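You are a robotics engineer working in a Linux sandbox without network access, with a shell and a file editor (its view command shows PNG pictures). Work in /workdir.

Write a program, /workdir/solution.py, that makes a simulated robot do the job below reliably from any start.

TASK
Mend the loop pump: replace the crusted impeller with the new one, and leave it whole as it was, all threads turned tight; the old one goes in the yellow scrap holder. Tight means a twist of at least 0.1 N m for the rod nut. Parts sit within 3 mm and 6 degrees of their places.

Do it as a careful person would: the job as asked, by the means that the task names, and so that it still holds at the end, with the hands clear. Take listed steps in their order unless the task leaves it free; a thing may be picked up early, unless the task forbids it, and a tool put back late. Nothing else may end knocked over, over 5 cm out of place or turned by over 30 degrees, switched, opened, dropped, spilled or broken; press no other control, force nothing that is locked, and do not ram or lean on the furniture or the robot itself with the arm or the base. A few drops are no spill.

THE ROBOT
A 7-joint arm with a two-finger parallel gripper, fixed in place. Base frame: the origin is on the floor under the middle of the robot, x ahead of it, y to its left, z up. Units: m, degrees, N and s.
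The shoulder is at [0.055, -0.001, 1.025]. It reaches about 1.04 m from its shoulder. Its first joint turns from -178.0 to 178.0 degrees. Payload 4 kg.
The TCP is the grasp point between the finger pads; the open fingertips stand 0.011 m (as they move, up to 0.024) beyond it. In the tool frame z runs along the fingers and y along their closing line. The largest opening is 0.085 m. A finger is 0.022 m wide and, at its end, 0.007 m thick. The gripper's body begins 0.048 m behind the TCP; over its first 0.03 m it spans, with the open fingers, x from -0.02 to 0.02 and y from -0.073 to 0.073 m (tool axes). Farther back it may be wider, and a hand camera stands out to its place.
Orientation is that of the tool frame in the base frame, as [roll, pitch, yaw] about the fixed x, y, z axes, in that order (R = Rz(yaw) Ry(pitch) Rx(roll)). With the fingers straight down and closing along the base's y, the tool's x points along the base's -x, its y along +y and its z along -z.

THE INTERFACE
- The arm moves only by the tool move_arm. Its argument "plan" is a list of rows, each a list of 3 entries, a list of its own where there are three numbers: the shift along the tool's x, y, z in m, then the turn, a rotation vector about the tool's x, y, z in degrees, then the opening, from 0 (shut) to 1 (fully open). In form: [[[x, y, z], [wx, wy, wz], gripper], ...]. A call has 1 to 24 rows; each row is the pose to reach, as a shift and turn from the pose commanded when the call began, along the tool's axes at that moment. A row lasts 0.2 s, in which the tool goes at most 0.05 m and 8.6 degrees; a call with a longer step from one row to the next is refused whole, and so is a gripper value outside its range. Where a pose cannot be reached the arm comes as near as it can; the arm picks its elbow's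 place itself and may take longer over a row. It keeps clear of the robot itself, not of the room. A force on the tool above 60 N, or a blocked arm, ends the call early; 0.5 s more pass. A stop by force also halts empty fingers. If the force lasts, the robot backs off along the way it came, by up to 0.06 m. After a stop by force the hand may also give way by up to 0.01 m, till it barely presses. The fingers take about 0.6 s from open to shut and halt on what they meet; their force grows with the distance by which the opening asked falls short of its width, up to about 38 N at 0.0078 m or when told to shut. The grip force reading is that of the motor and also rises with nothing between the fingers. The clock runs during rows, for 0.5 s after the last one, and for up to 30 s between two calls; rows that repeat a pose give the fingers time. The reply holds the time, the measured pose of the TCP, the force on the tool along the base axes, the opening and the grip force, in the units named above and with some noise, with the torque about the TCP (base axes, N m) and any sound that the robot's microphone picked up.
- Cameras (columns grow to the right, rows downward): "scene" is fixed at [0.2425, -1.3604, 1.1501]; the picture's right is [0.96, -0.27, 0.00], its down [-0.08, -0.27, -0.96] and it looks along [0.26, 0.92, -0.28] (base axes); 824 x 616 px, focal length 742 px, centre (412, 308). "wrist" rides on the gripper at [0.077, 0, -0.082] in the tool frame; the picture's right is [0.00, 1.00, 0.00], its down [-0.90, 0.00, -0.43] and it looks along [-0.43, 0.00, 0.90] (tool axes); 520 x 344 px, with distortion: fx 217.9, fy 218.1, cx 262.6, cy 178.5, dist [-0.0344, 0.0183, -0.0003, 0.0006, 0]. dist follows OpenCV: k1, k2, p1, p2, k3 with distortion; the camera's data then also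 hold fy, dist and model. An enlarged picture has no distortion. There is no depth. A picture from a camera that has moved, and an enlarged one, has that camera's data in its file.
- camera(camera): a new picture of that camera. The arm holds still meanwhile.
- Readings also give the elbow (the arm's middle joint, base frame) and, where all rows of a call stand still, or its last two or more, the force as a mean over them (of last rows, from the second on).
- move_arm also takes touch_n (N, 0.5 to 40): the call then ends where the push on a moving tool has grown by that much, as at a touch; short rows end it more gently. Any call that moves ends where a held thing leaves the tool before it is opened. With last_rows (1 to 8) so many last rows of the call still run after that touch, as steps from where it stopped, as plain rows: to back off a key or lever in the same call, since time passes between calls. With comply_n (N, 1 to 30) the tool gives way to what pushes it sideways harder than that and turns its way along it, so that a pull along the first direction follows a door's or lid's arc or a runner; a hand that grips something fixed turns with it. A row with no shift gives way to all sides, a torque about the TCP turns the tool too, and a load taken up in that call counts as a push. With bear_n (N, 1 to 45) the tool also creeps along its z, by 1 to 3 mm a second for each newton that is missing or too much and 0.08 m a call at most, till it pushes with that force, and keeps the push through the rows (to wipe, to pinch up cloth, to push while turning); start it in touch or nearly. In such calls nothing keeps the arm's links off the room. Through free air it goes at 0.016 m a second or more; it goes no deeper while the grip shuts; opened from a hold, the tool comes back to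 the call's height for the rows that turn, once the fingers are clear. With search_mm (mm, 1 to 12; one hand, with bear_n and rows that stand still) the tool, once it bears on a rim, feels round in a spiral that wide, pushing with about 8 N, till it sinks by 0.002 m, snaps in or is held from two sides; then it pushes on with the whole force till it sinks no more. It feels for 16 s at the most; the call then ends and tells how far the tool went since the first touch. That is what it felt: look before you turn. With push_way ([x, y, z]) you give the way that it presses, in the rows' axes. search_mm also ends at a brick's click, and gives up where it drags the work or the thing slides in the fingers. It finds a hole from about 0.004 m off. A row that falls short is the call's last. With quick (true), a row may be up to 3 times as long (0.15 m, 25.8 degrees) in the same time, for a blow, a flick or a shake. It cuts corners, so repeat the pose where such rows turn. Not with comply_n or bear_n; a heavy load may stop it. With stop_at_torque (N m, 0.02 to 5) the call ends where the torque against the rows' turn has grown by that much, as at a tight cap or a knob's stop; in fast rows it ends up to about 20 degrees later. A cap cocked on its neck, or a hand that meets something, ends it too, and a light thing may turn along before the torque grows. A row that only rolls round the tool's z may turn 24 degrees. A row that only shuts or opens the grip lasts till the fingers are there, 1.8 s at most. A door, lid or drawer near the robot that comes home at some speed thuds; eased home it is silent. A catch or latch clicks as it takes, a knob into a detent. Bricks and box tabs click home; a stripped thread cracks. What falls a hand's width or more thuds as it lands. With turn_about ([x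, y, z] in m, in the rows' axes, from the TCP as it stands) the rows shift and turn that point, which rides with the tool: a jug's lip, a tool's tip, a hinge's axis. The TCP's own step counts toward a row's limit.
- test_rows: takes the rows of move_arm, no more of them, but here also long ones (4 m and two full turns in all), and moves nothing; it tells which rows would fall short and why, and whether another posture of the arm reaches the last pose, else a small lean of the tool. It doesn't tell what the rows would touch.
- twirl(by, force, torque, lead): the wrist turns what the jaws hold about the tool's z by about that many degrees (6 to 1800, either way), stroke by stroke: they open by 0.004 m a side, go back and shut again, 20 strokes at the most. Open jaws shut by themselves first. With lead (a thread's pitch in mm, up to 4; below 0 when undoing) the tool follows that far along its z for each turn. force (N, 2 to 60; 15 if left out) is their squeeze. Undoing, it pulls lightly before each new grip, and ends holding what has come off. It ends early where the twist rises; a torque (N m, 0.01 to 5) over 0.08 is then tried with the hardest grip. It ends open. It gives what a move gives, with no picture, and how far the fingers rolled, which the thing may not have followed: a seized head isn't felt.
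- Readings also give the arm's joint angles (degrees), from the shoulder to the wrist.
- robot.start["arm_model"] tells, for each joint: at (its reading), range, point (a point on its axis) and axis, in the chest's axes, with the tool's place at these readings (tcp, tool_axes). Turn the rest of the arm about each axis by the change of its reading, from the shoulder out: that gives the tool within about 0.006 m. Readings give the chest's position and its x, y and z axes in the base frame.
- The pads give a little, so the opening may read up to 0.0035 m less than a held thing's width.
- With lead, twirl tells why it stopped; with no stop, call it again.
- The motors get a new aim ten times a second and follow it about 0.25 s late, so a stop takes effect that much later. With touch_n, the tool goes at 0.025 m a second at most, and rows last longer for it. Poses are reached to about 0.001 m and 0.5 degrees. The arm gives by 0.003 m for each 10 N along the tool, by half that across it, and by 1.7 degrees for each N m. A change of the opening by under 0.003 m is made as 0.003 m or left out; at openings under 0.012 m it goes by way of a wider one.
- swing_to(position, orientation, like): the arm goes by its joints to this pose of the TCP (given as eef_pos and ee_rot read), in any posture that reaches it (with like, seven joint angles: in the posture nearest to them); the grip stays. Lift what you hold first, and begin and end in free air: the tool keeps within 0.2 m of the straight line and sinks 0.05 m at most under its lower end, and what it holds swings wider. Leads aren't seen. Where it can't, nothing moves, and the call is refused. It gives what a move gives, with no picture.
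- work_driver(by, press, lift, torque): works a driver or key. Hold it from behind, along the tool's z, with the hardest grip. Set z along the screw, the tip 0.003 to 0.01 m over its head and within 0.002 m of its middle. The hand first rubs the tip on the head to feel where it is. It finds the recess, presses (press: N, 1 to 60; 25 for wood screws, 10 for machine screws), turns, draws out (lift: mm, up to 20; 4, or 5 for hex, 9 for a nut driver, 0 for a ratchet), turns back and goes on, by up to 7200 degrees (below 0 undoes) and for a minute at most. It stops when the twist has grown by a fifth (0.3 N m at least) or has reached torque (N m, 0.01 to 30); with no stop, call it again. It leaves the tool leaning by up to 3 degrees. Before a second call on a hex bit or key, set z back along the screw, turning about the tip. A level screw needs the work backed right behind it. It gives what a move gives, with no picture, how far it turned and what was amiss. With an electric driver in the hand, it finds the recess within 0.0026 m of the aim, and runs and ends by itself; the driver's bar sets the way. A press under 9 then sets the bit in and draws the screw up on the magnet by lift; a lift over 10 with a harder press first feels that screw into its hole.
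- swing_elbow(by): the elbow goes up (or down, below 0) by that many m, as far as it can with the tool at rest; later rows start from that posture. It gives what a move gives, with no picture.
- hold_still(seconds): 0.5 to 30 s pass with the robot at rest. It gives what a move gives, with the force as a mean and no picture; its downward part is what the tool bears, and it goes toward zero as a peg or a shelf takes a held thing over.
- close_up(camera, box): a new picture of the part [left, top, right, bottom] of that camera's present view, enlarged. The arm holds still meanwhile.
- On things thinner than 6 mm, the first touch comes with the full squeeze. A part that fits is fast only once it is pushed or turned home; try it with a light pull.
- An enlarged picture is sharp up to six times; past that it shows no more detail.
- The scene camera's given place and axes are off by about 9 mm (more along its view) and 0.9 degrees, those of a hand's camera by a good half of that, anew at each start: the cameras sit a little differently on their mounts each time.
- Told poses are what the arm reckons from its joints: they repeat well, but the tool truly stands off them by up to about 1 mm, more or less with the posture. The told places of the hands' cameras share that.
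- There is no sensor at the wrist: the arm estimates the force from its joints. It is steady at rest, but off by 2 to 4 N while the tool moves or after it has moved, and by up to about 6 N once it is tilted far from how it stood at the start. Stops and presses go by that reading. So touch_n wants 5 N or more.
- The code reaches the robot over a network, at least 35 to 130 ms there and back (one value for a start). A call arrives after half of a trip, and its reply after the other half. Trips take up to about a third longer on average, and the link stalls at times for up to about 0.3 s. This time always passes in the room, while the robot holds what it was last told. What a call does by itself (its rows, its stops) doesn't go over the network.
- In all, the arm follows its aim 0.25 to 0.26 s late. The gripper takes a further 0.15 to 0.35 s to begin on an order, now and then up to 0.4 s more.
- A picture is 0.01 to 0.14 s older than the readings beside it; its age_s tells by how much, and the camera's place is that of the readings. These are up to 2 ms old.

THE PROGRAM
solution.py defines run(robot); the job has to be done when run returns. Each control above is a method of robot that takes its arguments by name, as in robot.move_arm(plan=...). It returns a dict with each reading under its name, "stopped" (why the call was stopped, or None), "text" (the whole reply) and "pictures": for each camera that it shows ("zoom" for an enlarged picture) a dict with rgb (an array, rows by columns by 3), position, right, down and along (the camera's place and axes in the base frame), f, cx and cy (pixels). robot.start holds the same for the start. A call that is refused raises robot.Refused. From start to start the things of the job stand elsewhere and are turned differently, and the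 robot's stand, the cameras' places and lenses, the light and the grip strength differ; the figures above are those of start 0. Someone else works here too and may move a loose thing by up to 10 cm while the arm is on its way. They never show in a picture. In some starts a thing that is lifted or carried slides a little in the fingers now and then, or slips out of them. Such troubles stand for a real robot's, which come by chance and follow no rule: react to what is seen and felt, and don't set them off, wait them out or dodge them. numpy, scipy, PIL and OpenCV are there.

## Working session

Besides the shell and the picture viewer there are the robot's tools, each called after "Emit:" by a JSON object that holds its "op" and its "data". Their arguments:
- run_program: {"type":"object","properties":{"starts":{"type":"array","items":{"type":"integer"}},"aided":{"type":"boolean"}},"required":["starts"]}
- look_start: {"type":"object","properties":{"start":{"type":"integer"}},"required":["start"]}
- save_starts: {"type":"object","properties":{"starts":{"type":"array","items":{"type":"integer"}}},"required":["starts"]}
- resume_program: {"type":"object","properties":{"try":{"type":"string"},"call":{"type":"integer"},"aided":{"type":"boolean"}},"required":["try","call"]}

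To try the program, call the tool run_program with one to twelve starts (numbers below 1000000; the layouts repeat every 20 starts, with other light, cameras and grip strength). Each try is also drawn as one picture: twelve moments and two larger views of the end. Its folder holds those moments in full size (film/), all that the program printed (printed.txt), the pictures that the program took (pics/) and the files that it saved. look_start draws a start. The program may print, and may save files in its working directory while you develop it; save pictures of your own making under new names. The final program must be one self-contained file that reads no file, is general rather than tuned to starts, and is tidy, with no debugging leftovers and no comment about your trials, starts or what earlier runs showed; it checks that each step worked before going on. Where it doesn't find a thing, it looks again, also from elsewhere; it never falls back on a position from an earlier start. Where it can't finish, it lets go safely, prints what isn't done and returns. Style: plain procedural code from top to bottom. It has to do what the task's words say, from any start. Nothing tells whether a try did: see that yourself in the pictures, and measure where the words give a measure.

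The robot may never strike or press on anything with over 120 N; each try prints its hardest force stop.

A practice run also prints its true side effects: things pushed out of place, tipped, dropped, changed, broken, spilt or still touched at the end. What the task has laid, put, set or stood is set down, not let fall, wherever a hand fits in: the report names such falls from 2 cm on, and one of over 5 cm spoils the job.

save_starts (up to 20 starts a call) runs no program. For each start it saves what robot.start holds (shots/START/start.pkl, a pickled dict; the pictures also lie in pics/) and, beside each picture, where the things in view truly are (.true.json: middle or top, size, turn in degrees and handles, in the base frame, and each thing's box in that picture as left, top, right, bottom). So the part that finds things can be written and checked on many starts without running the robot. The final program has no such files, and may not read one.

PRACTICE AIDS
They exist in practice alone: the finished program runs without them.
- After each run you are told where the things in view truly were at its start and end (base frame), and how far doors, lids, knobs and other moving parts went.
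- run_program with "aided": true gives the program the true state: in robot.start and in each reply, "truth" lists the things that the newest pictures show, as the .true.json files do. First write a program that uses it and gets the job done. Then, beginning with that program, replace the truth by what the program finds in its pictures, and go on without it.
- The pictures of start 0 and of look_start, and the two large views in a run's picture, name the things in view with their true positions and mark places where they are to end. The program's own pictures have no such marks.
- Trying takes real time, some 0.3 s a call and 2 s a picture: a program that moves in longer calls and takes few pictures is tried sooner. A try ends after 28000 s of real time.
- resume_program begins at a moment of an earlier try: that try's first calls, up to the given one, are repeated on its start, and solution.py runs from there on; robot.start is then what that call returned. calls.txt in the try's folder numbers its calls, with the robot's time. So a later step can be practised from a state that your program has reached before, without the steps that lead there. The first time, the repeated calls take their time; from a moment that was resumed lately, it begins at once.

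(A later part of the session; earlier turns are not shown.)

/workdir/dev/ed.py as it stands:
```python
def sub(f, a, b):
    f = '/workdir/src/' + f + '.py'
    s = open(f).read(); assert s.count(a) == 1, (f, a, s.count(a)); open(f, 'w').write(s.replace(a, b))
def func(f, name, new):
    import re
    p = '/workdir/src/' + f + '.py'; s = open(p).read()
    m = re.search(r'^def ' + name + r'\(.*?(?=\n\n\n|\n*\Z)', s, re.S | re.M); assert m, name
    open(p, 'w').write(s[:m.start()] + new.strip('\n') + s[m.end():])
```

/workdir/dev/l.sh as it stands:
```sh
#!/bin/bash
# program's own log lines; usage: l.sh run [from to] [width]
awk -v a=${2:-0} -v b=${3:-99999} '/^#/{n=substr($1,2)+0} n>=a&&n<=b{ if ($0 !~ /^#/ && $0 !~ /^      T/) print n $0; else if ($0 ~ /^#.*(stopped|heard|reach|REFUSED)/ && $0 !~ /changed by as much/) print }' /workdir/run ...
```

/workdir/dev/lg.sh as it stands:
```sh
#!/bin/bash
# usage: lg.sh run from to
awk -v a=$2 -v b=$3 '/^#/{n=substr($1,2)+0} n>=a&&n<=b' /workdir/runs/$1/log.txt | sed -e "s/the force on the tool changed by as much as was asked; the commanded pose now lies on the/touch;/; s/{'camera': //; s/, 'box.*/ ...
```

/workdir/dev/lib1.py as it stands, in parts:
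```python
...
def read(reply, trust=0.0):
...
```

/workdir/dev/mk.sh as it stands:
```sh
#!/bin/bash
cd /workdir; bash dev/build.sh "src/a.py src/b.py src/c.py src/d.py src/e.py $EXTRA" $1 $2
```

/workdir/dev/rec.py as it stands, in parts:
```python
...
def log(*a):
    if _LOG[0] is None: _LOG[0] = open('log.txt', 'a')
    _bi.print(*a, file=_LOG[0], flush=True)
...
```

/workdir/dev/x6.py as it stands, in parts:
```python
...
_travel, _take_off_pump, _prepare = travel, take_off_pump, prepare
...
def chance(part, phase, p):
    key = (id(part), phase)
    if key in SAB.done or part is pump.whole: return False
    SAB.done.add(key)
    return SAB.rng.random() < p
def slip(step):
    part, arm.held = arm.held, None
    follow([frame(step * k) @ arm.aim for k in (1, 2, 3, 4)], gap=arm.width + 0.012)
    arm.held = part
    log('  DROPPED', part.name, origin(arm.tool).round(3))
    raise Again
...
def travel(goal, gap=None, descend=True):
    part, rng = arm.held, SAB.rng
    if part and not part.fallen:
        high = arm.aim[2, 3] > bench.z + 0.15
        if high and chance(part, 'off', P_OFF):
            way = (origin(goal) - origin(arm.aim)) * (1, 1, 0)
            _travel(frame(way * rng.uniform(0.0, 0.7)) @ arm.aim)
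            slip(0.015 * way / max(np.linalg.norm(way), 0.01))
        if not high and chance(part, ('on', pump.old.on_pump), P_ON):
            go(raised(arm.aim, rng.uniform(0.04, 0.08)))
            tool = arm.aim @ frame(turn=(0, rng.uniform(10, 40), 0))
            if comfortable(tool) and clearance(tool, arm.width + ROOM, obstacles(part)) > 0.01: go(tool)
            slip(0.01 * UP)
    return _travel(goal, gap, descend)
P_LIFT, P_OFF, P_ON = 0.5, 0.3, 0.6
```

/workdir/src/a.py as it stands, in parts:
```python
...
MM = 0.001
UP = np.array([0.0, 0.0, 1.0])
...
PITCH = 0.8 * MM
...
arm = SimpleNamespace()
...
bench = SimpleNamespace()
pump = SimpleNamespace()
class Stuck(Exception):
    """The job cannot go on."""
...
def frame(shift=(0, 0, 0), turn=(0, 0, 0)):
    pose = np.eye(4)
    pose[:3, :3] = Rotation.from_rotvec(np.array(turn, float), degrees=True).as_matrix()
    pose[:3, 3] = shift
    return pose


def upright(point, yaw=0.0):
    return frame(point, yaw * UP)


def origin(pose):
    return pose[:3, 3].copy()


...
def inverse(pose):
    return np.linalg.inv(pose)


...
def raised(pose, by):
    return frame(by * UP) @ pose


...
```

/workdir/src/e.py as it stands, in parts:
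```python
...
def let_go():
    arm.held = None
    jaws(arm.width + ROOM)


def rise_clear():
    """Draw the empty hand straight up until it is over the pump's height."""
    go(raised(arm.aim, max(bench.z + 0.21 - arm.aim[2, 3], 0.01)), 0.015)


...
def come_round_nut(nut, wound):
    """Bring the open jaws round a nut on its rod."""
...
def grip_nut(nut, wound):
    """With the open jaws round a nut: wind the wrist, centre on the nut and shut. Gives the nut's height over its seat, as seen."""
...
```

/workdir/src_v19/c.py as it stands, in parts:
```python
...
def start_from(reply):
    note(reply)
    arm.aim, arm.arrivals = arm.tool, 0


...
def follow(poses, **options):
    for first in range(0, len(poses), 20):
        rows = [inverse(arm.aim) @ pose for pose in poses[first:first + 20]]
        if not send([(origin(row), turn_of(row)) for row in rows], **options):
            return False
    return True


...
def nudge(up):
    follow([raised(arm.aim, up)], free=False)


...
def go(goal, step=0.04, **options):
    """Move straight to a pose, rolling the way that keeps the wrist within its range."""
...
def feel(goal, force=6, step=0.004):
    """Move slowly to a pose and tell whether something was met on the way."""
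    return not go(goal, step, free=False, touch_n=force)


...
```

```bash
cd /workdir/dev; cat > p.py <<'E'
from ed import *
func('e', 'tighten', '''
def tighten(nut):
    """Turn a nut until it is down and the twist has been reached twice. Weak fingers that slip first are asked for less."""
    come_round_nut(nut, 70)
    reached = 0
    for torque in (0.2,) * 4 + (0.15,) * 6:
        height = grip_nut(nut, 70)
        arm.held = None
        reply = arm.robot.twirl(by=200, torque=torque, lead=PITCH / MM, force=40)
        start_from(reply)
        let_go()
        log('  twirl', reply['stopped'], reply.get('fingers rolled'))
        reached += 'torque asked' in str(reply['stopped'])
        if reached >= 2 and height < 0.0015:
            return rise_clear()
    raise Stuck('a rod nut does not come tight')
''')
E
python3 p.py; cd ..; bash dev/lg.sh 020_start32 246 253 170; bash dev/lg.sh 020_start32 312 322 150 | grep -v hold; echo; bash dev/lg.sh 020_start7 299 312 170 | grep -v hold
```

```text
#246 hold_ t486.5 0.2862 -0.4826 0.9293 | -180.0 0.0 135.2 F -0.1 0.6 0.9 Mz -0.05 g 0.0317 0.1 j7 -137.8 {'seconds': 0.5} 
#247 close_up 'wrist'
      T rod nut [0.286, -0.482, 0.911] yaw -17.0 tilt 0 [0.903, 0.919]
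  nut [ 286.14 -482.05  903.1 ] 0.76 rise 4.27 seen 3.82 moved [-0.05  0.04]
#248 t487.6 0.2864 -0.4828 0.9303 | -180.0 0.0 135.2 F -0.1 0.4 0.3 Mz 0.01 g 0.0317 0.0 j7 -137.9  
#249 t489.0 0.2865 -0.4825 0.9304 | -179.9 0.0 135.2 F -2.3 -0.7 0.4 Mz 0.01 g 0.0185 44.5 j7 -138.0  
#250 t494.7 0.2865 -0.4822 0.9309 | -179.8 0.0 95.3 F -0.8 0.4 3.5 Mz -0.02 g 0.0185 44.8 j7 138.4  
#251 t495.7 0.2864 -0.4824 0.9322 | -179.8 0.0 95.3 F 0.6 -0.7 0.5 Mz -0.04 g 0.0185 45.0 j7 138.4  
  pull 1.3
#252 t497.1 0.2866 -0.4818 0.9475 | -179.8 0.0 95.2 F 2.7 -0.2 -0.1 Mz 0.06 g 0.0 36.5 j7 139.0  ['stopped in row 4: the held thing left the tool; the commanded pose is n
  AGAIN True
#253 t498.5 0.2865 -0.4818 0.9475 | -179.8 0.0 95.2 F 2.6 -0.1 0.0 Mz 0.05 g 0.0307 0.0 j7 139.0  
#312 t632.7 0.286 -0.4819 0.9645 | -179.7 0.4 -80.9 F 1.6 1.4 -0.7 Mz -0.03 g 0.0853 0.1 j7 -46.1  
#314 close_up 'wrist'
  pump (array([ 316.94, -456.75,  739.83]), -20.9, 0.0) 0.66
#315 t635.9 0.2861 -0.4817 0.9444 | -179.9 0.2 -80.7 F 0.5 0.7 -0.2 Mz -0.12 g 0.0421 0.2 j7 -47.6  
#316 t637.5 0.2863 -0.4816 0.925 | -179.9 0.2 -80.7 F 1.5 -0.6 1.4 Mz -0.09 g 0.0421 0.1 j7 -48.3 {'touch_n': 6} 
#317 t639.3 0.286 -0.4818 0.9253 | 179.9 0.0 -80.9 F 1.6 -0.6 1.0 Mz -0.11 g 0.0185 44.9 j7 -48.6  
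#318 t640.5 0.286 -0.4818 0.9251 | 179.9 0.0 -80.9 F 1.1 0.0 0.8 Mz -0.15 g 0.0185 44.8 j7 -48.5 {'touch_n': 10} ["stopped in row 3: touch; row's line
  lift met something
#319 t642.3 0.2862 -0.4818 0.9455 | 179.9 0.0 -80.9 F 0.4 0.1 0.1 Mz -0.06 g 0.0185 45.1 j7 -47.3  
#320 t643.2 0.2849 -0.4816 0.9768 | 179.9 0.0 -80.9 F 1.1 0.8 -0.7 Mz -0.03 g 0.0185 44.8 j7 -45.9  
#321 t648.2 0.32 -0.3301 0.9773 | 179.7 -0.1 59.0 F 0.9 0.4 -2.3 Mz -0.03 g 0.0185 45.1 j7 56.7  
#322 t649.9 0.3207 -0.3302 0.7843 | 179.7 -0.1 59.0 F 0.7 0.2 -0.3 Mz -0.02 g 0.0185 44.8 j7 46.4  

#299 t542.0 0.4102 -0.2796 0.9645 | 180.0 0.1 12.3 F -1.9 0.2 1.3 Mz 0.24 g 0.0852 0.0 j7 39.9  
#301 close_up 'wrist'
      T pump cover [0.531, -0.21, 0.756] yaw -98.0 tilt 0 [0.74, 0.773]
      T crusted impeller [0.414, -0.278, 0.805] yaw -138.0 tilt 0 [0.795, 0.815]
  pump (array([ 413.74, -278.96,  739.14]), -47.8, 0.0) 0.83
#302 t544.9 0.4103 -0.279 0.9441 | -179.9 0.1 12.2 F -2.3 -0.6 2.7 Mz 0.27 g 0.0252 0.0 j7 39.2  
#303 t549.4 0.4104 -0.2792 0.8645 | -179.9 0.2 12.2 F -4.9 -1.6 -0.1 Mz 0.01 g 0.0252 0.0 j7 36.5 {'touch_n': 6} 
#304 t550.9 0.4105 -0.2796 0.8543 | -179.9 0.1 12.2 F -2.3 -1.6 0.3 Mz -0.25 g 0.0252 0.0 j7 36.1 {'touch_n': 6} ["stopped in row 5: touch; row's line, as far along as th
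  met something 25.66458628751034
  AGAIN False
#305 t552.6 0.4105 -0.2795 0.8542 | -179.9 0.1 12.2 F -2.4 -1.5 0.3 Mz -0.25 g 0.0689 0.1 j7 36.1  
#306 t554.5 0.4102 -0.2792 0.9494 | 179.9 0.0 12.2 F -3.7 -2.1 2.1 Mz 0.19 g 0.0689 0.0 j7 40.0  
STEP remove ['crusted impeller']
#307 t555.8 0.4096 -0.2794 0.9636 | 179.9 0.0 12.2 F -0.9 -1.5 -0.3 Mz 0.17 g 0.0852 0.0 j7 40.6  
#309 close_up 'wrist'
  pump (array([ 414.03, -278.77,  739.14]), -47.8, 0.0) 0.82
#310 t558.4 0.4098 -0.2794 0.944 | -179.9 0.1 12.2 F -1.1 -1.8 0.6 Mz 0.02 g 0.0248 0.1 j7 40.0  
#311 t562.9 0.41 -0.2794 0.8645 | -179.9 0.1 12.2 F -1.3 -1.0 -1.3 Mz 0.22 g 0.0248 0.1 j7 37.3 {'touch_n': 6} 
#312 t565.3 0.4105 -0.2795 0.8282 | -179.9 0.1 12.2 F -1.4 -0.8 -0.7 Mz 0.22 g 0.0248 0.0 j7 34.8 {'touch_n': 6} 
```

```bash
cd /workdir; bash dev/l.sh 020_start31 462 490 170;  bash dev/l.sh 020_start31 530 560 170; bash dev/l.sh 020_start33 340 347 150;  bash dev/l.sh 020_start23 364 372 150; grep -h "T new imp\|T pump cover" runs/020_start23/log.txt | tail -12 | cut -c1-70 | grep new;
```

```text
464 part rod nut 0 turn 0 way 97 [0. 0.] 17.5 0.02 ([320.12, -220.01, 740.07]), -20.0, 0.0) 0.9
472 pump ([421.64, -291.69, 740.07]), 69.3, 0.0) 0.68
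473 tips ([422.02, -291.65, 740.07]), 71.5, 0.0) 0.46
474 in hand rod nut was [0.11 -0. 27.03] firm [0.1 0.06 27.03] 0.79 loose [0.3 0.14 26.95] [-0.6 -0.3] 0.8
475 off [0.14 0.27 13.1 ] -71.5
476 inserted rod nut True 7.1 [-1. 0.2 1. ] [-0.11 0.08]
477 SEARCHED 4.0 [-1.9 0.7 8.2] [1.36 2.19]
479 stroke True -0.13
483 nut [381.08 -297.37 903. ] 0.84 rise 3.93 seen 3.31 moved [-1.74 2.24]
487 stroke True -0.09
488 pull 0.0
531 part rod nut 0 turn 0 way 86 [0. 0.] 21.5 0.02 ([519.91, -209.71, 740.07]), -39.7, 0.0) 0.82
539 pump ([420.27, -291.34, 740.07]), 68.3, 0.0) 0.69
540 tips ([420.23, -291.21, 740.07]), 68.3, 0.0) 0.36
541 in hand rod nut was [0.36 0. 26.73] firm [1.91 0.05 26.73] 0.49 loose [0.06 0.07 29.74] [-0.8 -0.1] 0.7
541 SLID
542 off [-0.13 -0.3 13.79] -68.2
543 inserted rod nut True 4.09 [-0.9 -0.3 0.8] [-0.3 -0.56]
545 stroke True -0.08
549 nut [435.35 -254.25 903. ] 0.82 rise 3.93 seen 3.13 moved [0.32 -0.19]
553 stroke True -0.09
554 pull 0.0
559 nut [435.38 -253.95 902.29] 0.82 rise 3.22 seen 2.46 moved [0.03 0.3 ]
340STEP install ['pump cover']
344 part pump cover 0 turn 0 way -37 [0. -0.] 19.6 0.058 ([560.22, -350.51, 739.96]), -97.0, 0.0) 0.83
346 met something 13.9381
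346 AGAIN False
364 scrap ([631.83, -132.7 , 744.73]), -150.0, 0.0) 0.79
364STEP install ['new impeller']
368 part new impeller 0 turn 0 way -52 [-0. -0.] 10.8 0.014 ([479.11, -530.88, 740.73]), -80.1, 0.0) 0.79
371 AGAIN False
      T new impeller [0.378, -0.436, 0.805] yaw -143.0 tilt 0 [0.795, 
      T new impeller [0.377, -0.437, 0.805] yaw -145.0 tilt 0 [0.795, 
      T new impeller [0.378, -0.437, 0.805] yaw -145.0 tilt 0 [0.795, 
```

```bash
cd /workdir; grep -h "  pull" runs/020_*/log.txt runs/016_*/log.txt | awk '{printf "%.1f\n", $2}' | sort -n | uniq -c | xargs; grep -h "  down" runs/020_*/log.txt | awk '{printf "%s:%.0f\n", $2, $4}' | sort -t: -k2 -n | uniq -c | xargs; grep -h "lift met" runs/020_*/log.txt | wc -l; grep "^#252 \|^#318 " runs/020_start32/log.txt | cut -c130-420; grep -h "inserted" runs/020_*/log.txt | awk '{print $3, $4, int($5+0.5)}' | sort | uniq -c | xargs; grep -h "heard" runs/020_*/log.txt | sed 's/.*heard/heard/' | sort | uniq -c; grep -h "T rod nut" runs/020_start32/log.txt | awk '$4 ~ /0.28/' | cut -c17-60 | xargs -d'\n' | cut -c1-1200
```

```text
112 0.0 15 0.1 4 0.2 3 0.3 3 0.4 3 0.5 1 0.6 3 0.8 1 0.9 2 1.0 2 1.1 1 1.2 2 1.3 3 1.4 5 1.5 1 1.6 6 1.7 9 1.8 8 1.9 13 2.0 3 2.1 5 2.2 5 2.3 2 2.4 1 2.5 2 2.7 2 2.9
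1 True:-2 5 True:-1 38 True:-0 48 True:0 5 True:1 1 True:2
1
ld thing left the tool; the commanded pose is now the measured one']
in row 3: the force on the tool changed by as much as was asked; the commanded pose now lies on the row's line, as far along as the tool got"]
12 cover True 0 10 impeller True 0 1 impeller True 13 1 impeller True 14 1 nut True 3 12 nut True 4 21 nut True 5 2 nut True 7 9 top True 0 1 top True 14 1 top True 15 1 top True 16 12 tube True 0
[0.285, -0.482, 0.907] yaw -112.0 tilt 0 [0. [0.286, -0.482, 0.907] yaw -111.0 tilt 0 [0. [0.286, -0.482, 0.908] yaw -151.0 tilt 0 [0. [0.286, -0.482, 0.908] yaw 163.0 tilt 0 [0.9 [0.286, -0.482, 0.909] yaw 118.0 tilt 0 [0.9 [0.286, -0.482, 0.91] yaw 73.0 tilt 0 [0.902 [0.286, -0.482, 0.91] yaw 28.0 tilt 0 [0.902 [0.286, -0.482, 0.911] yaw -17.0 tilt 0 [0.9 [0.286, -0.482, 0.912] yaw -62.0 tilt 0 [0.9 [0.284, -0.485, 0.943] yaw 117.0 tilt 1 [0.9 [0.283, -0.485, 0.911] yaw 157.0 tilt 0 [0.9 [0.283, -0.485, 0.91] yaw -158.0 tilt 0 [0.9 [0.283, -0.485, 0.91] yaw -114.0 tilt 0 [0.9 [0.283, -0.485, 0.909] yaw -68.0 tilt 0 [0.9 [0.283, -0.485, 0.908] yaw -23.0 tilt 0 [0.9 [0.283, -0.485, 0.907] yaw 22.0 tilt 0 [0.89 [0.283, -0.485, 0.907] yaw 68.0 tilt 0 [0.89 [0.283, -0.484, 0.907] yaw 68.0 tilt 0 [0.89 [0.283, -0.484, 0.907] yaw 69.0 tilt 0 [0.89 [0.284, -0.484, 0.907] yaw 69.0 tilt 0 [0.89 [0.284, -0.484, 0.907] yaw 67.0 tilt 0 [0.89
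```

```bash
cd /workdir/dev; cat > p.py <<'E'
from ed import *
func('e', 'comes_away', '''
def comes_away(nut):
    """Pull lightly on the held nut. If it follows, lift it off its rod; if not, ease off again."""
    start, before = arm.aim, arm.tool[2, 3]
    for pull, least in ((0.0025, 0.0007), (0.0045, 0.0027)):
        follow([raised(start, pull)], free=False)
        log('  pull', pull, round((arm.tool[2, 3] - before)*1e3, 2))
        if arm.tool[2, 3] - before < least:
            follow([start], free=False)
            return False
    nut.on_pump = nut.caught = False
    nut.grip = inverse(arm.tool) @ upright(origin(arm.tool) - nut.grip_z * UP)
    go(raised(arm.aim, 0.013), 0.005)
    return True
''')
func('e', 'reach_down', '''
def reach_down(tool):
    """Lower the open fingers slowly to a pose. They must meet nothing; a touch counts if it is felt twice."""
    for _ in range(2):
        if not feel(tool) or np.linalg.norm(origin(arm.tool) - origin(tool)) < 0.002:
            return
        log('  met something', (arm.tool[2, 3] - tool[2, 3])*1e3)
        nudge(0.004)
    bench.failed.append(tool)
    raise Again
''')
E
python3 p.py; python3 - <<'E'
s = open('/workdir/dev/x6.py').read()
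s = s.replace("if high and chance(part, 'off', P_OFF):", "if high and pump.old.on_pump and chance(part, 'off', P_OFF):")
s = s.replace("        if not high and chance(part, ('on', pump.old.on_pump), P_ON):", """        if not high and not pump.old.on_pump and chance(part, 'back', P_BACK):
            way = (origin(goal) - origin(arm.aim)) * (1, 1, 0)
            _travel(frame(way * rng.uniform(0.0, 0.7)) @ arm.aim, descend=False)
            slip(0.015 * way / max(np.linalg.norm(way), 0.01))
        if not high and not pump.old.on_pump and chance(part, ('on', pump.old.on_pump), P_ON):""")
s = s.replace("P_LIFT, P_OFF, P_ON = 0.5, 0.3, 0.6", "P_LIFT, P_OFF, P_BACK, P_ON = 0.15, 0.15, 0.25, 0.3")
open('/workdir/dev/x8.py', 'w').write(s)
E
cd ..; EXTRA=dev/x8.py bash dev/mk.sh
```

```text
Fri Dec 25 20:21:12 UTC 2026
```

Emit:
{"op": "run_program", "data": {"starts": [1,2,4,5,8,9,10,11,14,19], "aided": true}}

```text
start 1: the program ran to its end; ended at 1748 s after 882 calls; force stops 0; side effects: none; picture: runs/023_start1/film.png
truly, at the start (base frame, m): loop pump middle [0.417, -0.363, 0.823], turned -98.0 degrees; new impeller middle [0.577, -0.665, 0.754], turned -98.0 degrees; pump cover middle [0.42, -0.364, 0.811], turned -98.0 degrees; reservoir tube middle [0.42, -0.364, 0.856], turned -98.0 degrees; reservoir top middle [0.43, -0.365, 0.897], turned -98.0 degrees; rod nut middle [0.46, -0.369, 0.907], turned -98.0 degrees; rod nut middle [0.405, -0.327, 0.907], turned -98.0 degrees; rod nut middle [0.396, -0.396, 0.907], turned -98.0 degrees; yellow scrap holder top [0.685, -0.13, 0.744], turned -90.0 degrees
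truly, at the end (base frame, m): loop pump middle [0.419, -0.364, 0.823], turned -99.0 degrees; pump cover middle [0.424, -0.364, 0.811], turned -97.0 degrees; reservoir tube middle [0.423, -0.364, 0.856], turned -100.0 degrees; reservoir top middle [0.433, -0.366, 0.897], turned -99.0 degrees; rod nut middle [0.462, -0.371, 0.907], turned -84.0 degrees; rod nut middle [0.408, -0.327, 0.907], turned 97.0 degrees; rod nut middle [0.397, -0.395, 0.907], turned -99.0 degrees; crusted impeller middle [0.684, -0.132, 0.754], turned -89.0 degrees; yellow scrap holder top [0.685, -0.13, 0.744], turned -90.0 degrees; drip towel middle [0.47, -0.077, 0.76], its own corners [[0.411, -0.049, 0.741], [0.444, -0.163, 0.741], [0.513, -0.171, 0.741], [0.566, 0.038, 0.742]], 29% lying open; leaflet middle [0.803, -0.469, 0.873], turned -95.0 degrees
The new impeller is in, the pump is whole and tight, and the old impeller is in the scrap holder.

start 2: the program ran to its end; ended at 1797 s after 982 calls; force stops 0; side effects: rod nut on the floor; picture: runs/023_start2/film.png
truly, at the start (base frame, m): loop pump middle [0.343, -0.434, 0.823], turned -38.0 degrees; new impeller middle [0.449, -0.746, 0.754], turned -74.0 degrees; pump cover middle [0.344, -0.432, 0.811], turned -38.0 degrees; reservoir tube middle [0.344, -0.432, 0.856], turned -38.0 degrees; reservoir top middle [0.35, -0.424, 0.897], turned -38.0 degrees; rod nut middle [0.369, -0.4, 0.907], turned -38.0 degrees; rod nut middle [0.305, -0.426, 0.907], turned -38.0 degrees; rod nut middle [0.36, -0.469, 0.907], turned -38.0 degrees; yellow scrap holder top [0.585, -0.23, 0.744], turned -90.0 degrees; drip towel middle [0.37, -0.177, 0.76], its own corners [[0.311, -0.149, 0.741], [0.344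, -0.263, 0.741], [0.413, -0.271, 0.741], [0.466, -0.062, 0.742]], 29% lying open
truly, at the end (base frame, m): loop pump middle [0.343, -0.434, 0.823], turned -38.0 degrees; pump cover middle [0.345, -0.432, 0.811], turned -46.0 degrees; reservoir tube middle [0.345, -0.432, 0.856], turned -37.0 degrees; reservoir top middle [0.351, -0.425, 0.897], turned -38.0 degrees; rod nut middle [0.48, -0.43, 0.748], turned 1.0 degrees; rod nut middle [0.26, -0.35, 0.748], turned 113.0 degrees; crusted impeller middle [0.582, -0.234, 0.754], turned -81.0 degrees; yellow scrap holder top [0.585, -0.23, 0.744], turned -90.0 degrees; drip towel middle [0.37, -0.177, 0.76], its own corners [[0.311, -0.149, 0.741], [0.344, -0.263, 0.741], [0.413, -0.271, 0.741], [0.466, -0.062, 0.742]], 29% lying open; leaflet middle [0.692, -0.531, 0.873], turned -99.0 degrees; blue spares tray middle [0.471, -0.758, 0.746], turned -74.0 degrees
Stopped: six tries at it came to nothing. Not done: run down the rod nut; run down the rod nut; run down the rod nut; tighten the rod nut; tighten the rod nut; tighten the rod nut; look the pump over in its place

start 4: the program ran to its end; ended at 1790 s after 937 calls; force stops 0; side effects: rod nut on the floor; picture: runs/023_start4/film.png
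truly, at the start (base frame, m): loop pump middle [0.496, -0.425, 0.823], turned -66.0 degrees; new impeller middle [0.427, -0.674, 0.754], turned -82.0 degrees; pump cover middle [0.499, -0.424, 0.811], turned -66.0 degrees; reservoir tube middle [0.499, -0.424, 0.856], turned -66.0 degrees; reservoir top middle [0.508, -0.42, 0.897], turned -66.0 degrees; rod nut middle [0.535, -0.408, 0.907], turned -66.0 degrees; rod nut middle [0.466, -0.4, 0.907], turned -66.0 degrees; rod nut middle [0.494, -0.463, 0.907], turned -66.0 degrees; yellow scrap holder top [0.635, -0.13, 0.744], turned -90.0 degrees; drip towel middle [0.42, -0.077, 0.76], its own corners [[0.361, -0.049, 0.741], [0.394, -0.163, 0.741], [0.463, -0.171, 0.741], [0.516, 0.038, 0.742]], 29% lying open
truly, at the end (base frame, m): loop pump middle [0.496, -0.425, 0.823], turned -66.0 degrees; pump cover middle [0.499, -0.425, 0.812], turned -71.0 degrees; reservoir tube middle [0.499, -0.425, 0.856], turned -66.0 degrees; reservoir top middle [0.508, -0.421, 0.898], turned -66.0 degrees; rod nut middle [0.541, -0.3, 0.748], turned -13.0 degrees; rod nut middle [0.494, -0.464, 0.907], turned 41.0 degrees; crusted impeller middle [0.633, -0.132, 0.754], turned -89.0 degrees; yellow scrap holder top [0.635, -0.13, 0.744], turned -90.0 degrees; blue spares tray middle [0.447, -0.69, 0.746], turned -82.0 degrees; drip towel middle [0.42, -0.077, 0.76], its own corners [[0.361, -0.049, 0.741], [0.394, -0.163, 0.741], [0.463, -0.171, 0.741], [0.516, 0.038, 0.742]], 29% lying open; leaflet middle [0.868, -0.347, 0.873], turned -87.0 degrees
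Stopped: six tries at it came to nothing. Not done: run down the rod nut; run down the rod nut; tighten the rod nut; tighten the rod nut; tighten the rod nut; look the pump over in its place

start 5: the program ran to its end; ended at 2079 s after 991 calls; force stops 0; side effects: none; picture: runs/023_start5/film.png
truly, at the start (base frame, m): loop pump middle [0.504, -0.505, 0.823], turned -54.0 degrees; new impeller middle [0.53, -0.697, 0.754], turned -105.0 degrees; pump cover middle [0.506, -0.504, 0.811], turned -54.0 degrees; reservoir tube middle [0.506, -0.504, 0.856], turned -54.0 degrees; reservoir top middle [0.514, -0.498, 0.897], turned -54.0 degrees; rod nut middle [0.539, -0.48, 0.907], turned -54.0 degrees; rod nut middle [0.47, -0.487, 0.907], turned -54.0 degrees; rod nut middle [0.51, -0.544, 0.907], turned -54.0 degrees; yellow scrap holder top [0.735, -0.18, 0.744], turned -90.0 degrees; drip towel middle [0.52, -0.127, 0.76], its own corners [[0.461, -0.099, 0.741], [0.494, -0.213, 0.741], [0.563, -0.221, 0.741], [0.616, -0.012, 0.742]], 29% lying open
truly, at the end (base frame, m): loop pump middle [0.482, -0.479, 0.823], turned -54.0 degrees; new impeller middle [0.41, -0.58, 0.75], turned -65.0 degrees; pump cover middle [0.55, -0.291, 0.756], turned -15.0 degrees; reservoir tube middle [0.42, -0.36, 0.775], turned -34.0 degrees; reservoir top middle [0.618, -0.384, 0.752], turned -49.0 degrees; rod nut middle [0.519, -0.361, 0.748], turned -78.0 degrees; rod nut middle [0.431, -0.281, 0.748], turned -9.0 degrees; rod nut middle [0.66, -0.301, 0.748], turned -67.0 degrees; crusted impeller middle [0.484, -0.477, 0.805], turned -47.0 degrees; yellow scrap holder top [0.735, -0.18, 0.744], turned -90.0 degrees; blue spares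 tray middle [0.543, -0.719, 0.746], turned -105.0 degrees; leaflet middle [0.818, -0.535, 0.873], turned -102.0 degrees
Stopped: the crusted impeller was not found. Not done: take off the crusted impeller; fit the new impeller; fit the pump cover; fit the reservoir tube; fit the reservoir top; run down the rod nut; run down the rod nut; run down the rod nut; tighten the rod nut; tighten the rod nut; tighten the rod nut; look the pump over in its place

start 8: the program ran to its end; ended at 893 s after 459 calls; force stops 0; side effects: none; picture: runs/023_start8/film.png
truly, at the start (base frame, m): loop pump middle [0.444, -0.55, 0.823], turned -62.0 degrees; new impeller middle [0.535, -0.755, 0.754], turned -90.0 degrees; pump cover middle [0.446, -0.549, 0.811], turned -62.0 degrees; reservoir tube middle [0.446, -0.549, 0.856], turned -62.0 degrees; reservoir top middle [0.455, -0.544, 0.897], turned -62.0 degrees; rod nut middle [0.482, -0.53, 0.907], turned -62.0 degrees; rod nut middle [0.412, -0.528, 0.907], turned -62.0 degrees; rod nut middle [0.445, -0.589, 0.907], turned -62.0 degrees; yellow scrap holder top [0.685, -0.23, 0.744], turned -90.0 degrees; drip towel middle [0.47, -0.177, 0.76], its own corners [[0.411, -0.149, 0.741], [0.444, -0.263, 0.741], [0.513, -0.271, 0.741], [0.566, -0.062, 0.742]], 29% lying open
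truly, at the end (base frame, m): loop pump middle [0.426, -0.524, 0.823], turned -62.0 degrees; new impeller middle [0.351, -0.61, 0.75], turned -49.0 degrees; pump cover middle [0.428, -0.523, 0.812], turned -62.0 degrees; reservoir tube middle [0.428, -0.523, 0.856], turned -62.0 degrees; reservoir top middle [0.437, -0.519, 0.898], turned -62.0 degrees; rod nut middle [0.55, -0.35, 0.748], turned -4.0 degrees; rod nut middle [0.427, -0.563, 0.907], turned -62.0 degrees; blue spares tray middle [0.553, -0.773, 0.746], turned -90.0 degrees
Stopped: six tries at it came to nothing. Not done: take off the rod nut; take off the rod nut; take off the reservoir top; take off the reservoir tube; take off the pump cover; take off the crusted impeller; fit the new impeller; fit the pump cover; fit the reservoir tube; fit the reservoir top; run down the rod nut; run down the rod nut; run down the rod nut; tighten the rod nut; tighten the rod nut; tighten the rod nut; look the pump over in its place

start 9: the program ran to its end; ended at 1379 s after 661 calls; force stops 0; side effects: none; picture: runs/023_start9/film.png
truly, at the start (base frame, m): loop pump middle [0.515, -0.451, 0.823], turned -61.0 degrees; new impeller middle [0.533, -0.799, 0.754], turned -60.0 degrees; pump cover middle [0.518, -0.45, 0.811], turned -61.0 degrees; reservoir tube middle [0.518, -0.45, 0.856], turned -61.0 degrees; reservoir top middle [0.526, -0.445, 0.897], turned -61.0 degrees; rod nut middle [0.553, -0.43, 0.907], turned -61.0 degrees; rod nut middle [0.483, -0.429, 0.907], turned -61.0 degrees; rod nut middle [0.517, -0.49, 0.907], turned -61.0 degrees; yellow scrap holder top [0.635, -0.23, 0.744], turned -90.0 degrees
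truly, at the end (base frame, m): loop pump middle [0.515, -0.451, 0.823], turned -61.0 degrees; new impeller middle [0.33, -0.621, 0.75], turned 0.0 degrees; pump cover middle [0.411, -0.36, 0.756], turned -1.0 degrees; reservoir tube middle [0.621, -0.37, 0.775], turned -120.0 degrees; reservoir top middle [0.399, -0.526, 0.752], turned -61.0 degrees; rod nut middle [0.49, -0.33, 0.748], turned -96.0 degrees; rod nut middle [0.37, -0.43, 0.748], turned -17.0 degrees; rod nut middle [0.321, -0.461, 0.748], turned -36.0 degrees; crusted impeller middle [0.518, -0.449, 0.805], turned -53.0 degrees; yellow scrap holder top [0.635, -0.23, 0.744], turned -90.0 degrees; blue spares tray middle [0.557, -0.808, 0.746], turned -59.0 degrees; fan hub middle [0.552, -1.02, 0.754], turned -90.0 degrees; fan nut middle [0.488, -1.02, 0.752], turned 90.0 degrees; fan nut middle [0.446, -1.02, 0.752], turned 90.0 degrees; fan nut middle [0.404, -1.02, 0.752], turned 90.0 degrees; fan nut middle [0.362, -1.02, 0.752], turned 90.0 degrees
Stopped: six tries at it came to nothing. Not done: take off the crusted impeller; fit the new impeller; fit the pump cover; fit the reservoir tube; fit the reservoir top; run down the rod nut; run down the rod nut; run down the rod nut; tighten the rod nut; tighten the rod nut; tighten the rod nut; look the pump over in its place

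start 10: the program ran to its end; ended at 1842 s after 935 calls; force stops 0; side effects: none; picture: runs/023_start10/film.png
truly, at the start (base frame, m): loop pump middle [0.406, -0.378, 0.823], turned -94.0 degrees; new impeller middle [0.476, -0.757, 0.754], turned -64.0 degrees; pump cover middle [0.408, -0.378, 0.811], turned -94.0 degrees; reservoir tube middle [0.408, -0.378, 0.856], turned -94.0 degrees; reservoir top middle [0.418, -0.379, 0.897], turned -94.0 degrees; rod nut middle [0.448, -0.381, 0.907], turned -94.0 degrees; rod nut middle [0.391, -0.342, 0.907], turned -94.0 degrees; rod nut middle [0.386, -0.411, 0.907], turned -94.0 degrees; yellow scrap holder top [0.585, -0.18, 0.744], turned -90.0 degrees; drip towel middle [0.37, -0.127, 0.76], its own corners [[0.311, -0.099, 0.741], [0.344, -0.213, 0.741], [0.413, -0.221, 0.741], [0.466, -0.012, 0.742]], 29% lying open
truly, at the end (base frame, m): loop pump middle [0.406, -0.378, 0.823], turned -95.0 degrees; pump cover middle [0.409, -0.377, 0.811], turned -166.0 degrees; reservoir tube middle [0.409, -0.377, 0.856], turned -95.0 degrees; reservoir top middle [0.419, -0.378, 0.897], turned -95.0 degrees; rod nut middle [0.449, -0.381, 0.907], turned -131.0 degrees; rod nut middle [0.392, -0.342, 0.907], turned -126.0 degrees; rod nut middle [0.386, -0.411, 0.907], turned -144.0 degrees; crusted impeller middle [0.584, -0.183, 0.754], turned -89.0 degrees; yellow scrap holder top [0.585, -0.18, 0.744], turned -90.0 degrees; drip towel middle [0.37, -0.127, 0.76], its own corners [[0.311, -0.099, 0.741], [0.344, -0.213, 0.741], [0.413, -0.221, 0.741], [0.466, -0.012, 0.742]], 29% lying open; leaflet middle [0.79, -0.458, 0.873], turned -109.0 degrees
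The new impeller is in, the pump is whole and tight, and the old impeller is in the scrap holder.

start 11: the program ran to its end; ended at 1589 s after 857 calls; force stops 0; side effects: none; picture: runs/023_start11/film.png
truly, at the start (base frame, m): loop pump middle [0.42, -0.293, 0.823], turned -21.0 degrees; new impeller middle [0.502, -0.606, 0.754], turned -75.0 degrees; pump cover middle [0.421, -0.29, 0.811], turned -21.0 degrees; reservoir tube middle [0.421, -0.29, 0.856], turned -21.0 degrees; reservoir top middle [0.425, -0.281, 0.897], turned -21.0 degrees; rod nut middle [0.435, -0.253, 0.907], turned -21.0 degrees; rod nut middle [0.382, -0.297, 0.907], turned -21.0 degrees; rod nut middle [0.446, -0.321, 0.907], turned -21.0 degrees; yellow scrap holder top [0.635, -0.08, 0.744], turned -90.0 degrees; drip towel middle [0.42, -0.027, 0.76], its own corners [[0.361, 0.001, 0.741], [0.394, -0.113, 0.741], [0.463, -0.121, 0.741], [0.516, 0.088, 0.742]], 29% lying open
truly, at the end (base frame, m): loop pump middle [0.42, -0.293, 0.823], turned -21.0 degrees; pump cover middle [0.421, -0.29, 0.811], turned -21.0 degrees; reservoir tube middle [0.421, -0.291, 0.856], turned -21.0 degrees; reservoir top middle [0.425, -0.282, 0.897], turned -21.0 degrees; rod nut middle [0.469, -0.18, 0.748], turned -2.0 degrees; rod nut middle [0.446, -0.321, 0.907], turned 27.0 degrees; crusted impeller middle [0.631, -0.084, 0.754], turned -90.0 degrees; yellow scrap holder top [0.635, -0.08, 0.744], turned -90.0 degrees; drip towel middle [0.42, -0.027, 0.76], its own corners [[0.361, 0.001, 0.741], [0.394, -0.113, 0.741], [0.463, -0.121, 0.741], [0.516, 0.088, 0.742]], 29% lying open; leaflet middle [0.846, -0.307, 0.873], turned -102.0 degrees
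Stopped: six tries at it came to nothing. Not done: run down the rod nut; run down the rod nut; tighten the rod nut; tighten the rod nut; tighten the rod nut; look the pump over in its place

start 14: the program ran to its end; ended at 2259 s after 1157 calls; force stops 0; side effects: none; picture: runs/023_start14/film.png
truly, at the start (base frame, m): loop pump middle [0.527, -0.481, 0.823], turned -110.0 degrees; new impeller middle [0.415, -0.697, 0.754], turned -71.0 degrees; pump cover middle [0.53, -0.482, 0.811], turned -110.0 degrees; reservoir tube middle [0.53, -0.482, 0.856], turned -110.0 degrees; reservoir top middle [0.539, -0.485, 0.897], turned -110.0 degrees; rod nut middle [0.568, -0.495, 0.907], turned -110.0 degrees; rod nut middle [0.523, -0.442, 0.907], turned -110.0 degrees; rod nut middle [0.499, -0.508, 0.907], turned -110.0 degrees; yellow scrap holder top [0.585, -0.18, 0.744], turned -90.0 degrees
truly, at the end (base frame, m): loop pump middle [0.526, -0.481, 0.823], turned -112.0 degrees; pump cover middle [0.529, -0.483, 0.811], turned -110.0 degrees; reservoir tube middle [0.529, -0.483, 0.856], turned 120.0 degrees; reservoir top middle [0.539, -0.486, 0.897], turned -112.0 degrees; rod nut middle [0.566, -0.497, 0.907], turned -135.0 degrees; rod nut middle [0.523, -0.443, 0.907], turned 133.0 degrees; rod nut middle [0.497, -0.507, 0.907], turned -143.0 degrees; crusted impeller middle [0.583, -0.183, 0.754], turned -91.0 degrees; yellow scrap holder top [0.585, -0.18, 0.744], turned -90.0 degrees; leaflet middle [0.806, -0.345, 0.873], turned -105.0 degrees; blue spares tray middle [0.438, -0.708, 0.746], turned -71.0 degrees
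The new impeller is in, the pump is whole and tight, and the old impeller is in the scrap holder.

start 19: the program ran to its end; ended at 1423 s after 726 calls; force stops 0; side effects: none; picture: runs/023_start19/film.png
truly, at the start (base frame, m): loop pump middle [0.527, -0.498, 0.823], turned -77.0 degrees; new impeller middle [0.452, -0.697, 0.754], turned -64.0 degrees; pump cover middle [0.53, -0.498, 0.811], turned -77.0 degrees; reservoir tube middle [0.53, -0.498, 0.856], turned -77.0 degrees; reservoir top middle [0.539, -0.495, 0.897], turned -77.0 degrees; rod nut middle [0.569, -0.489, 0.907], turned -77.0 degrees; rod nut middle [0.502, -0.468, 0.907], turned -77.0 degrees; rod nut middle [0.518, -0.536, 0.907], turned -77.0 degrees; yellow scrap holder top [0.585, -0.18, 0.744], turned -90.0 degrees; drip towel middle [0.37, -0.127, 0.76], its own corners [[0.311, -0.099, 0.741], [0.344, -0.213, 0.741], [0.413, -0.221, 0.741], [0.466, -0.012, 0.742]], 29% lying open
truly, at the end (base frame, m): loop pump middle [0.503, -0.474, 0.823], turned -76.0 degrees; new impeller middle [0.38, -0.6, 0.75], turned -66.0 degrees; pump cover middle [0.59, -0.35, 0.756], turned 164.0 degrees; reservoir tube middle [0.38, -0.5, 0.775], turned -75.0 degrees; reservoir top middle [0.469, -0.324, 0.752], turned -56.0 degrees; rod nut middle [0.391, -0.411, 0.748], turned -61.0 degrees; rod nut middle [0.33, -0.44, 0.748], turned -83.0 degrees; rod nut middle [0.43, -0.57, 0.748], turned 78.0 degrees; crusted impeller middle [0.506, -0.473, 0.805], turned -70.0 degrees; yellow scrap holder top [0.585, -0.18, 0.744], turned -90.0 degrees; blue spares tray middle [0.475, -0.706, 0.746], turned -64.0 degrees; fan nut middle [0.438, -0.97, 0.752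], turned 90.0 degrees; fan nut middle [0.354, -0.97, 0.752], turned 90.0 degrees; fan nut middle [0.312, -0.97, 0.752], turned 90.0 degrees; leaflet middle [0.801, -0.474, 0.873], turned -105.0 degrees
Stopped: the crusted impeller was not found. Not done: take off the crusted impeller; fit the new impeller; fit the pump cover; fit the reservoir tube; fit the reservoir top; run down the rod nut; run down the rod nut; run down the rod nut; tighten the rod nut; tighten the rod nut; tighten the rod nut; look the pump over in its place
```

```bash
cd /workdir; python3 dev/dr.py 023 2>&1 | cut -c1-260
```

```text
== 023_start1
  #351 pump-cove T(z16,t0) s0.85 [0-0 l0 r21 0.81] OK
  #441 rod-nut T(z8,t0) s0.25 s0.26 s0.58 [0-0 l-0 r44 0.53] OK
  #556 rod-nut T(z9,t90) s0.26 s0.61 [90-0 l0 r14 0.65] [90-90 l-35 r7 0.69] [0-0 l0 r15 0.54] OK
 end #882
== 023_start10
  #293 rese-top T(z12,t0) s0.77 [0-0 l-0 r12 0.74] .
  #360 pump-cove T(z22,t11) s0.55 [180-90 l50 r8 0.71] [90-90 l-40 r24 0.84] [0-0 l0 r23 0.76] .
  #504 pump-cove T(z16,t0) s0.86 [0-0 l-0 r26 0.78] OK
 SEARCHED OK
  #663 rod-nut T(z8,t0) s0.64 [0-0 l-0 r21 0.66] OK
 end #935
== 023_start11
  #417 rod-nut T(z9,t90) s0.16 s0.61 [90-90 l-40 r18 0.68] [0-0 l-0 r8 0.6] OK
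  #553 rod-nut T(z-685,t90) s0.24 s0.24 s0.43 s0.16 ON AGAIN#603 s0.1 s0.17 s0.2 s0.26 s0.44 s0.3 [57-57 l-5 r-7 0.24] s0.24 s0.26 s0.35 s0.22 s0.13 AGAIN#721 s0.23 s0.24 s0.2 s0.19 AGAIN#765 s0.19 s0.23 s0.2 s0.24 AGAIN#810 s0.24 s0.21 s0.43 s0.14 AGAIN#854 G
== 023_start14
  #317 rese-tube T(z120,t9) s0.18 s0.19 s0.3 s0.29 s0.21 s0.1 s0.18 s0.13 s0.13 ON met met AGAIN#407 s0.16 s0.15 s0.29 s0.28 s0.24 s0.09 s0.12 s0.12 s0.15 ON met met AGAIN#499 s0.62 [90-0 l20 r-15 0.62] [90-0 l-0 r14 0.72] [90-90 l-35 r7 0.47] [0-0 l0 r74 0.64
  #724 rese-top T(z12,t0) s0.76 [0-0 l0 r14 0.75] OK
 SEARCHED
  #777 rod-nut T(z8,t0) s0.64 [0-0 l-0 r22 0.5] OK
  #880 rod-nut T(z9,t90) s0.6 [90-0 l20 r-15 0.71] [90-90 l-40 r15 0.68] [0-0 l-0 r15 0.59] OK
 end #1157
== 023_start19
  #299 rese-tube T(z116,t0) s0.34 s0.19 s0.26 s0.33 s0.33 s0.28 s0.15 s0.22 s0.33 ON [0-0 l0 r16 0.71] .
  #438 crus-impe T(z65,t0) s0.3 s0.58 [90-0 l20 r54 0.31] s0.26 s0.18 s0.61 [90-0 l20 r53 0.33] [90-0 l20 r51 0.34] AGAIN#532 [90-0 l20 r53 0.32] s0.18 s0.39 s0.6 [90-0 l20 r54 0.29] s0.38 s0.58 [90-0 l20 r54 0.31] s0.22 s0.27 s0.61 [90-0 l20 r54 0.3] s0.6 [90
== 023_start2
  #308 crus-impe T(z65,t0) s0.18 s0.41 s0.22 s0.17 s0.15 s0.14 s0.19 s0.25 s0.19 ON [0-0 l-0 r18 0.75]
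  #418 crus-impe T(z10,t0) s0.77 [0-0 l0 r12 0.78] .
  #475 new-impe T(z10,t0) s0.16 s0.83 [0-0 l0 r29 0.82] REALSLIP AGAIN#516 s0.16 s0.73 [90-0 l0 r11 0.71] [90-90 l50 r8 0.72] [0-0 l-0 r15 0.79] OK
  #632 pump-cove T(z16,t0) s0.73 [0-0 l0 r6 0.73]
  #667 pump-cove T(z16,t0) s0.78 [0-0 l0 r7 0.7] OK
  #758 rod-nut T(z-731,t90) s0.27 s0.19 s0.19 ON AGAIN#800 s0.18 s0.21 s0.19 ON AGAIN#842 s0.23 s0.27 s0.27 ON AGAIN#885 s0.17 s0.26 s0.27 s0.13 ON AGAIN#936 s0.21 s0.17 s0.27 ON AGAIN#979 GAVE UP Stuck: Traceback (most recent call last): <run_path>.Stuck: six
== 023_start4
  #268 rod-nut T(z8,t0) s0.34 s0.6 [0-0 l0 r20 0.63] .
  #339 rese-tube T(z116,t0) s0.13 s0.27 s0.2 s0.11 s0.24 s0.15 s0.1 s0.14 ON [0-0 l0 r22 0.64] .
  #513 pump-cove T(z16,t0) s0.85 [0-0 l0 r33 0.81] OK
  #671 rod-nut T(z-732,t180) s0.21 s0.19 s0.23 ON AGAIN#713 s0.25 s0.22 s0.22 s0.16 s0.23 ON AGAIN#770 s0.26 s0.23 s0.14 s0.37 s0.24 ON AGAIN#828 s0.19 s0.38 s0.23 s0.16 ON AGAIN#877 s0.24 s0.26 s0.24 s0.14 s0.28 ON AGAIN#934 GAVE UP Stuck: Traceback (most rec
== 023_start5
  #196 rod-nut T(z9,t90) s0.64 [90-0 l-0 r43 0.7] [90-90 l-35 r9 0.2] s0.27 s0.61 [90-0 l0 r19 0.68] [90-90 l-35 r10 0.72] [0-0 l-0 r17 0.59] .
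  #476 crus-impe T(z65,t0) s0.19 s0.21 s0.22 s0.24 s0.21 s0.49 s0.18 s0.29 s0.25 [90-0 l-40 r-8 0.13] s0.33 s0.26 s0.2 s0.23 s0.2 s0.33 s0.53 s0.17 s0.29 [90-0 l-40 r-5 0.14] s0.17 s0.27 s0.24 s0.21 s0.25 s0.17 s0.29 s0.51 s0.27 [90-0 l-40 r-5 0.14] s0.2 s0.17
== 023_start8
  #196 rod-nut T(z-685,t90) s0.15 s0.27 s0.18 s0.32 s0.1 AGAIN#248 s0.16 s0.26 s0.19 s0.18 s0.1 AGAIN#300 s0.23 s0.25 s0.19 s0.32 s0.1 AGAIN#352 s0.23 s0.27 s0.17 s0.16 s0.08 AGAIN#404 s0.32 s0.28 s0.14 s0.16 s0.11 AGAIN#456 GAVE UP Stuck: Traceback (most rece
== 023_start9
  #318 crus-impe T(z65,t0) s0.21 s0.49 s0.17 s0.18 s0.34 s0.21 s0.38 s0.27 s0.19 [90-0 l40 r60 0.46] AGAIN#408 [90-0 l40 r60 0.46] AGAIN#427 s0.29 s0.16 s0.51 s0.15 s0.25 s0.22 s0.38 s0.2 s0.25 [90-0 l40 r60 0.48] AGAIN#526 s0.39 s0.25 s0.47 s0.17 s0.35 s0.2 s
```

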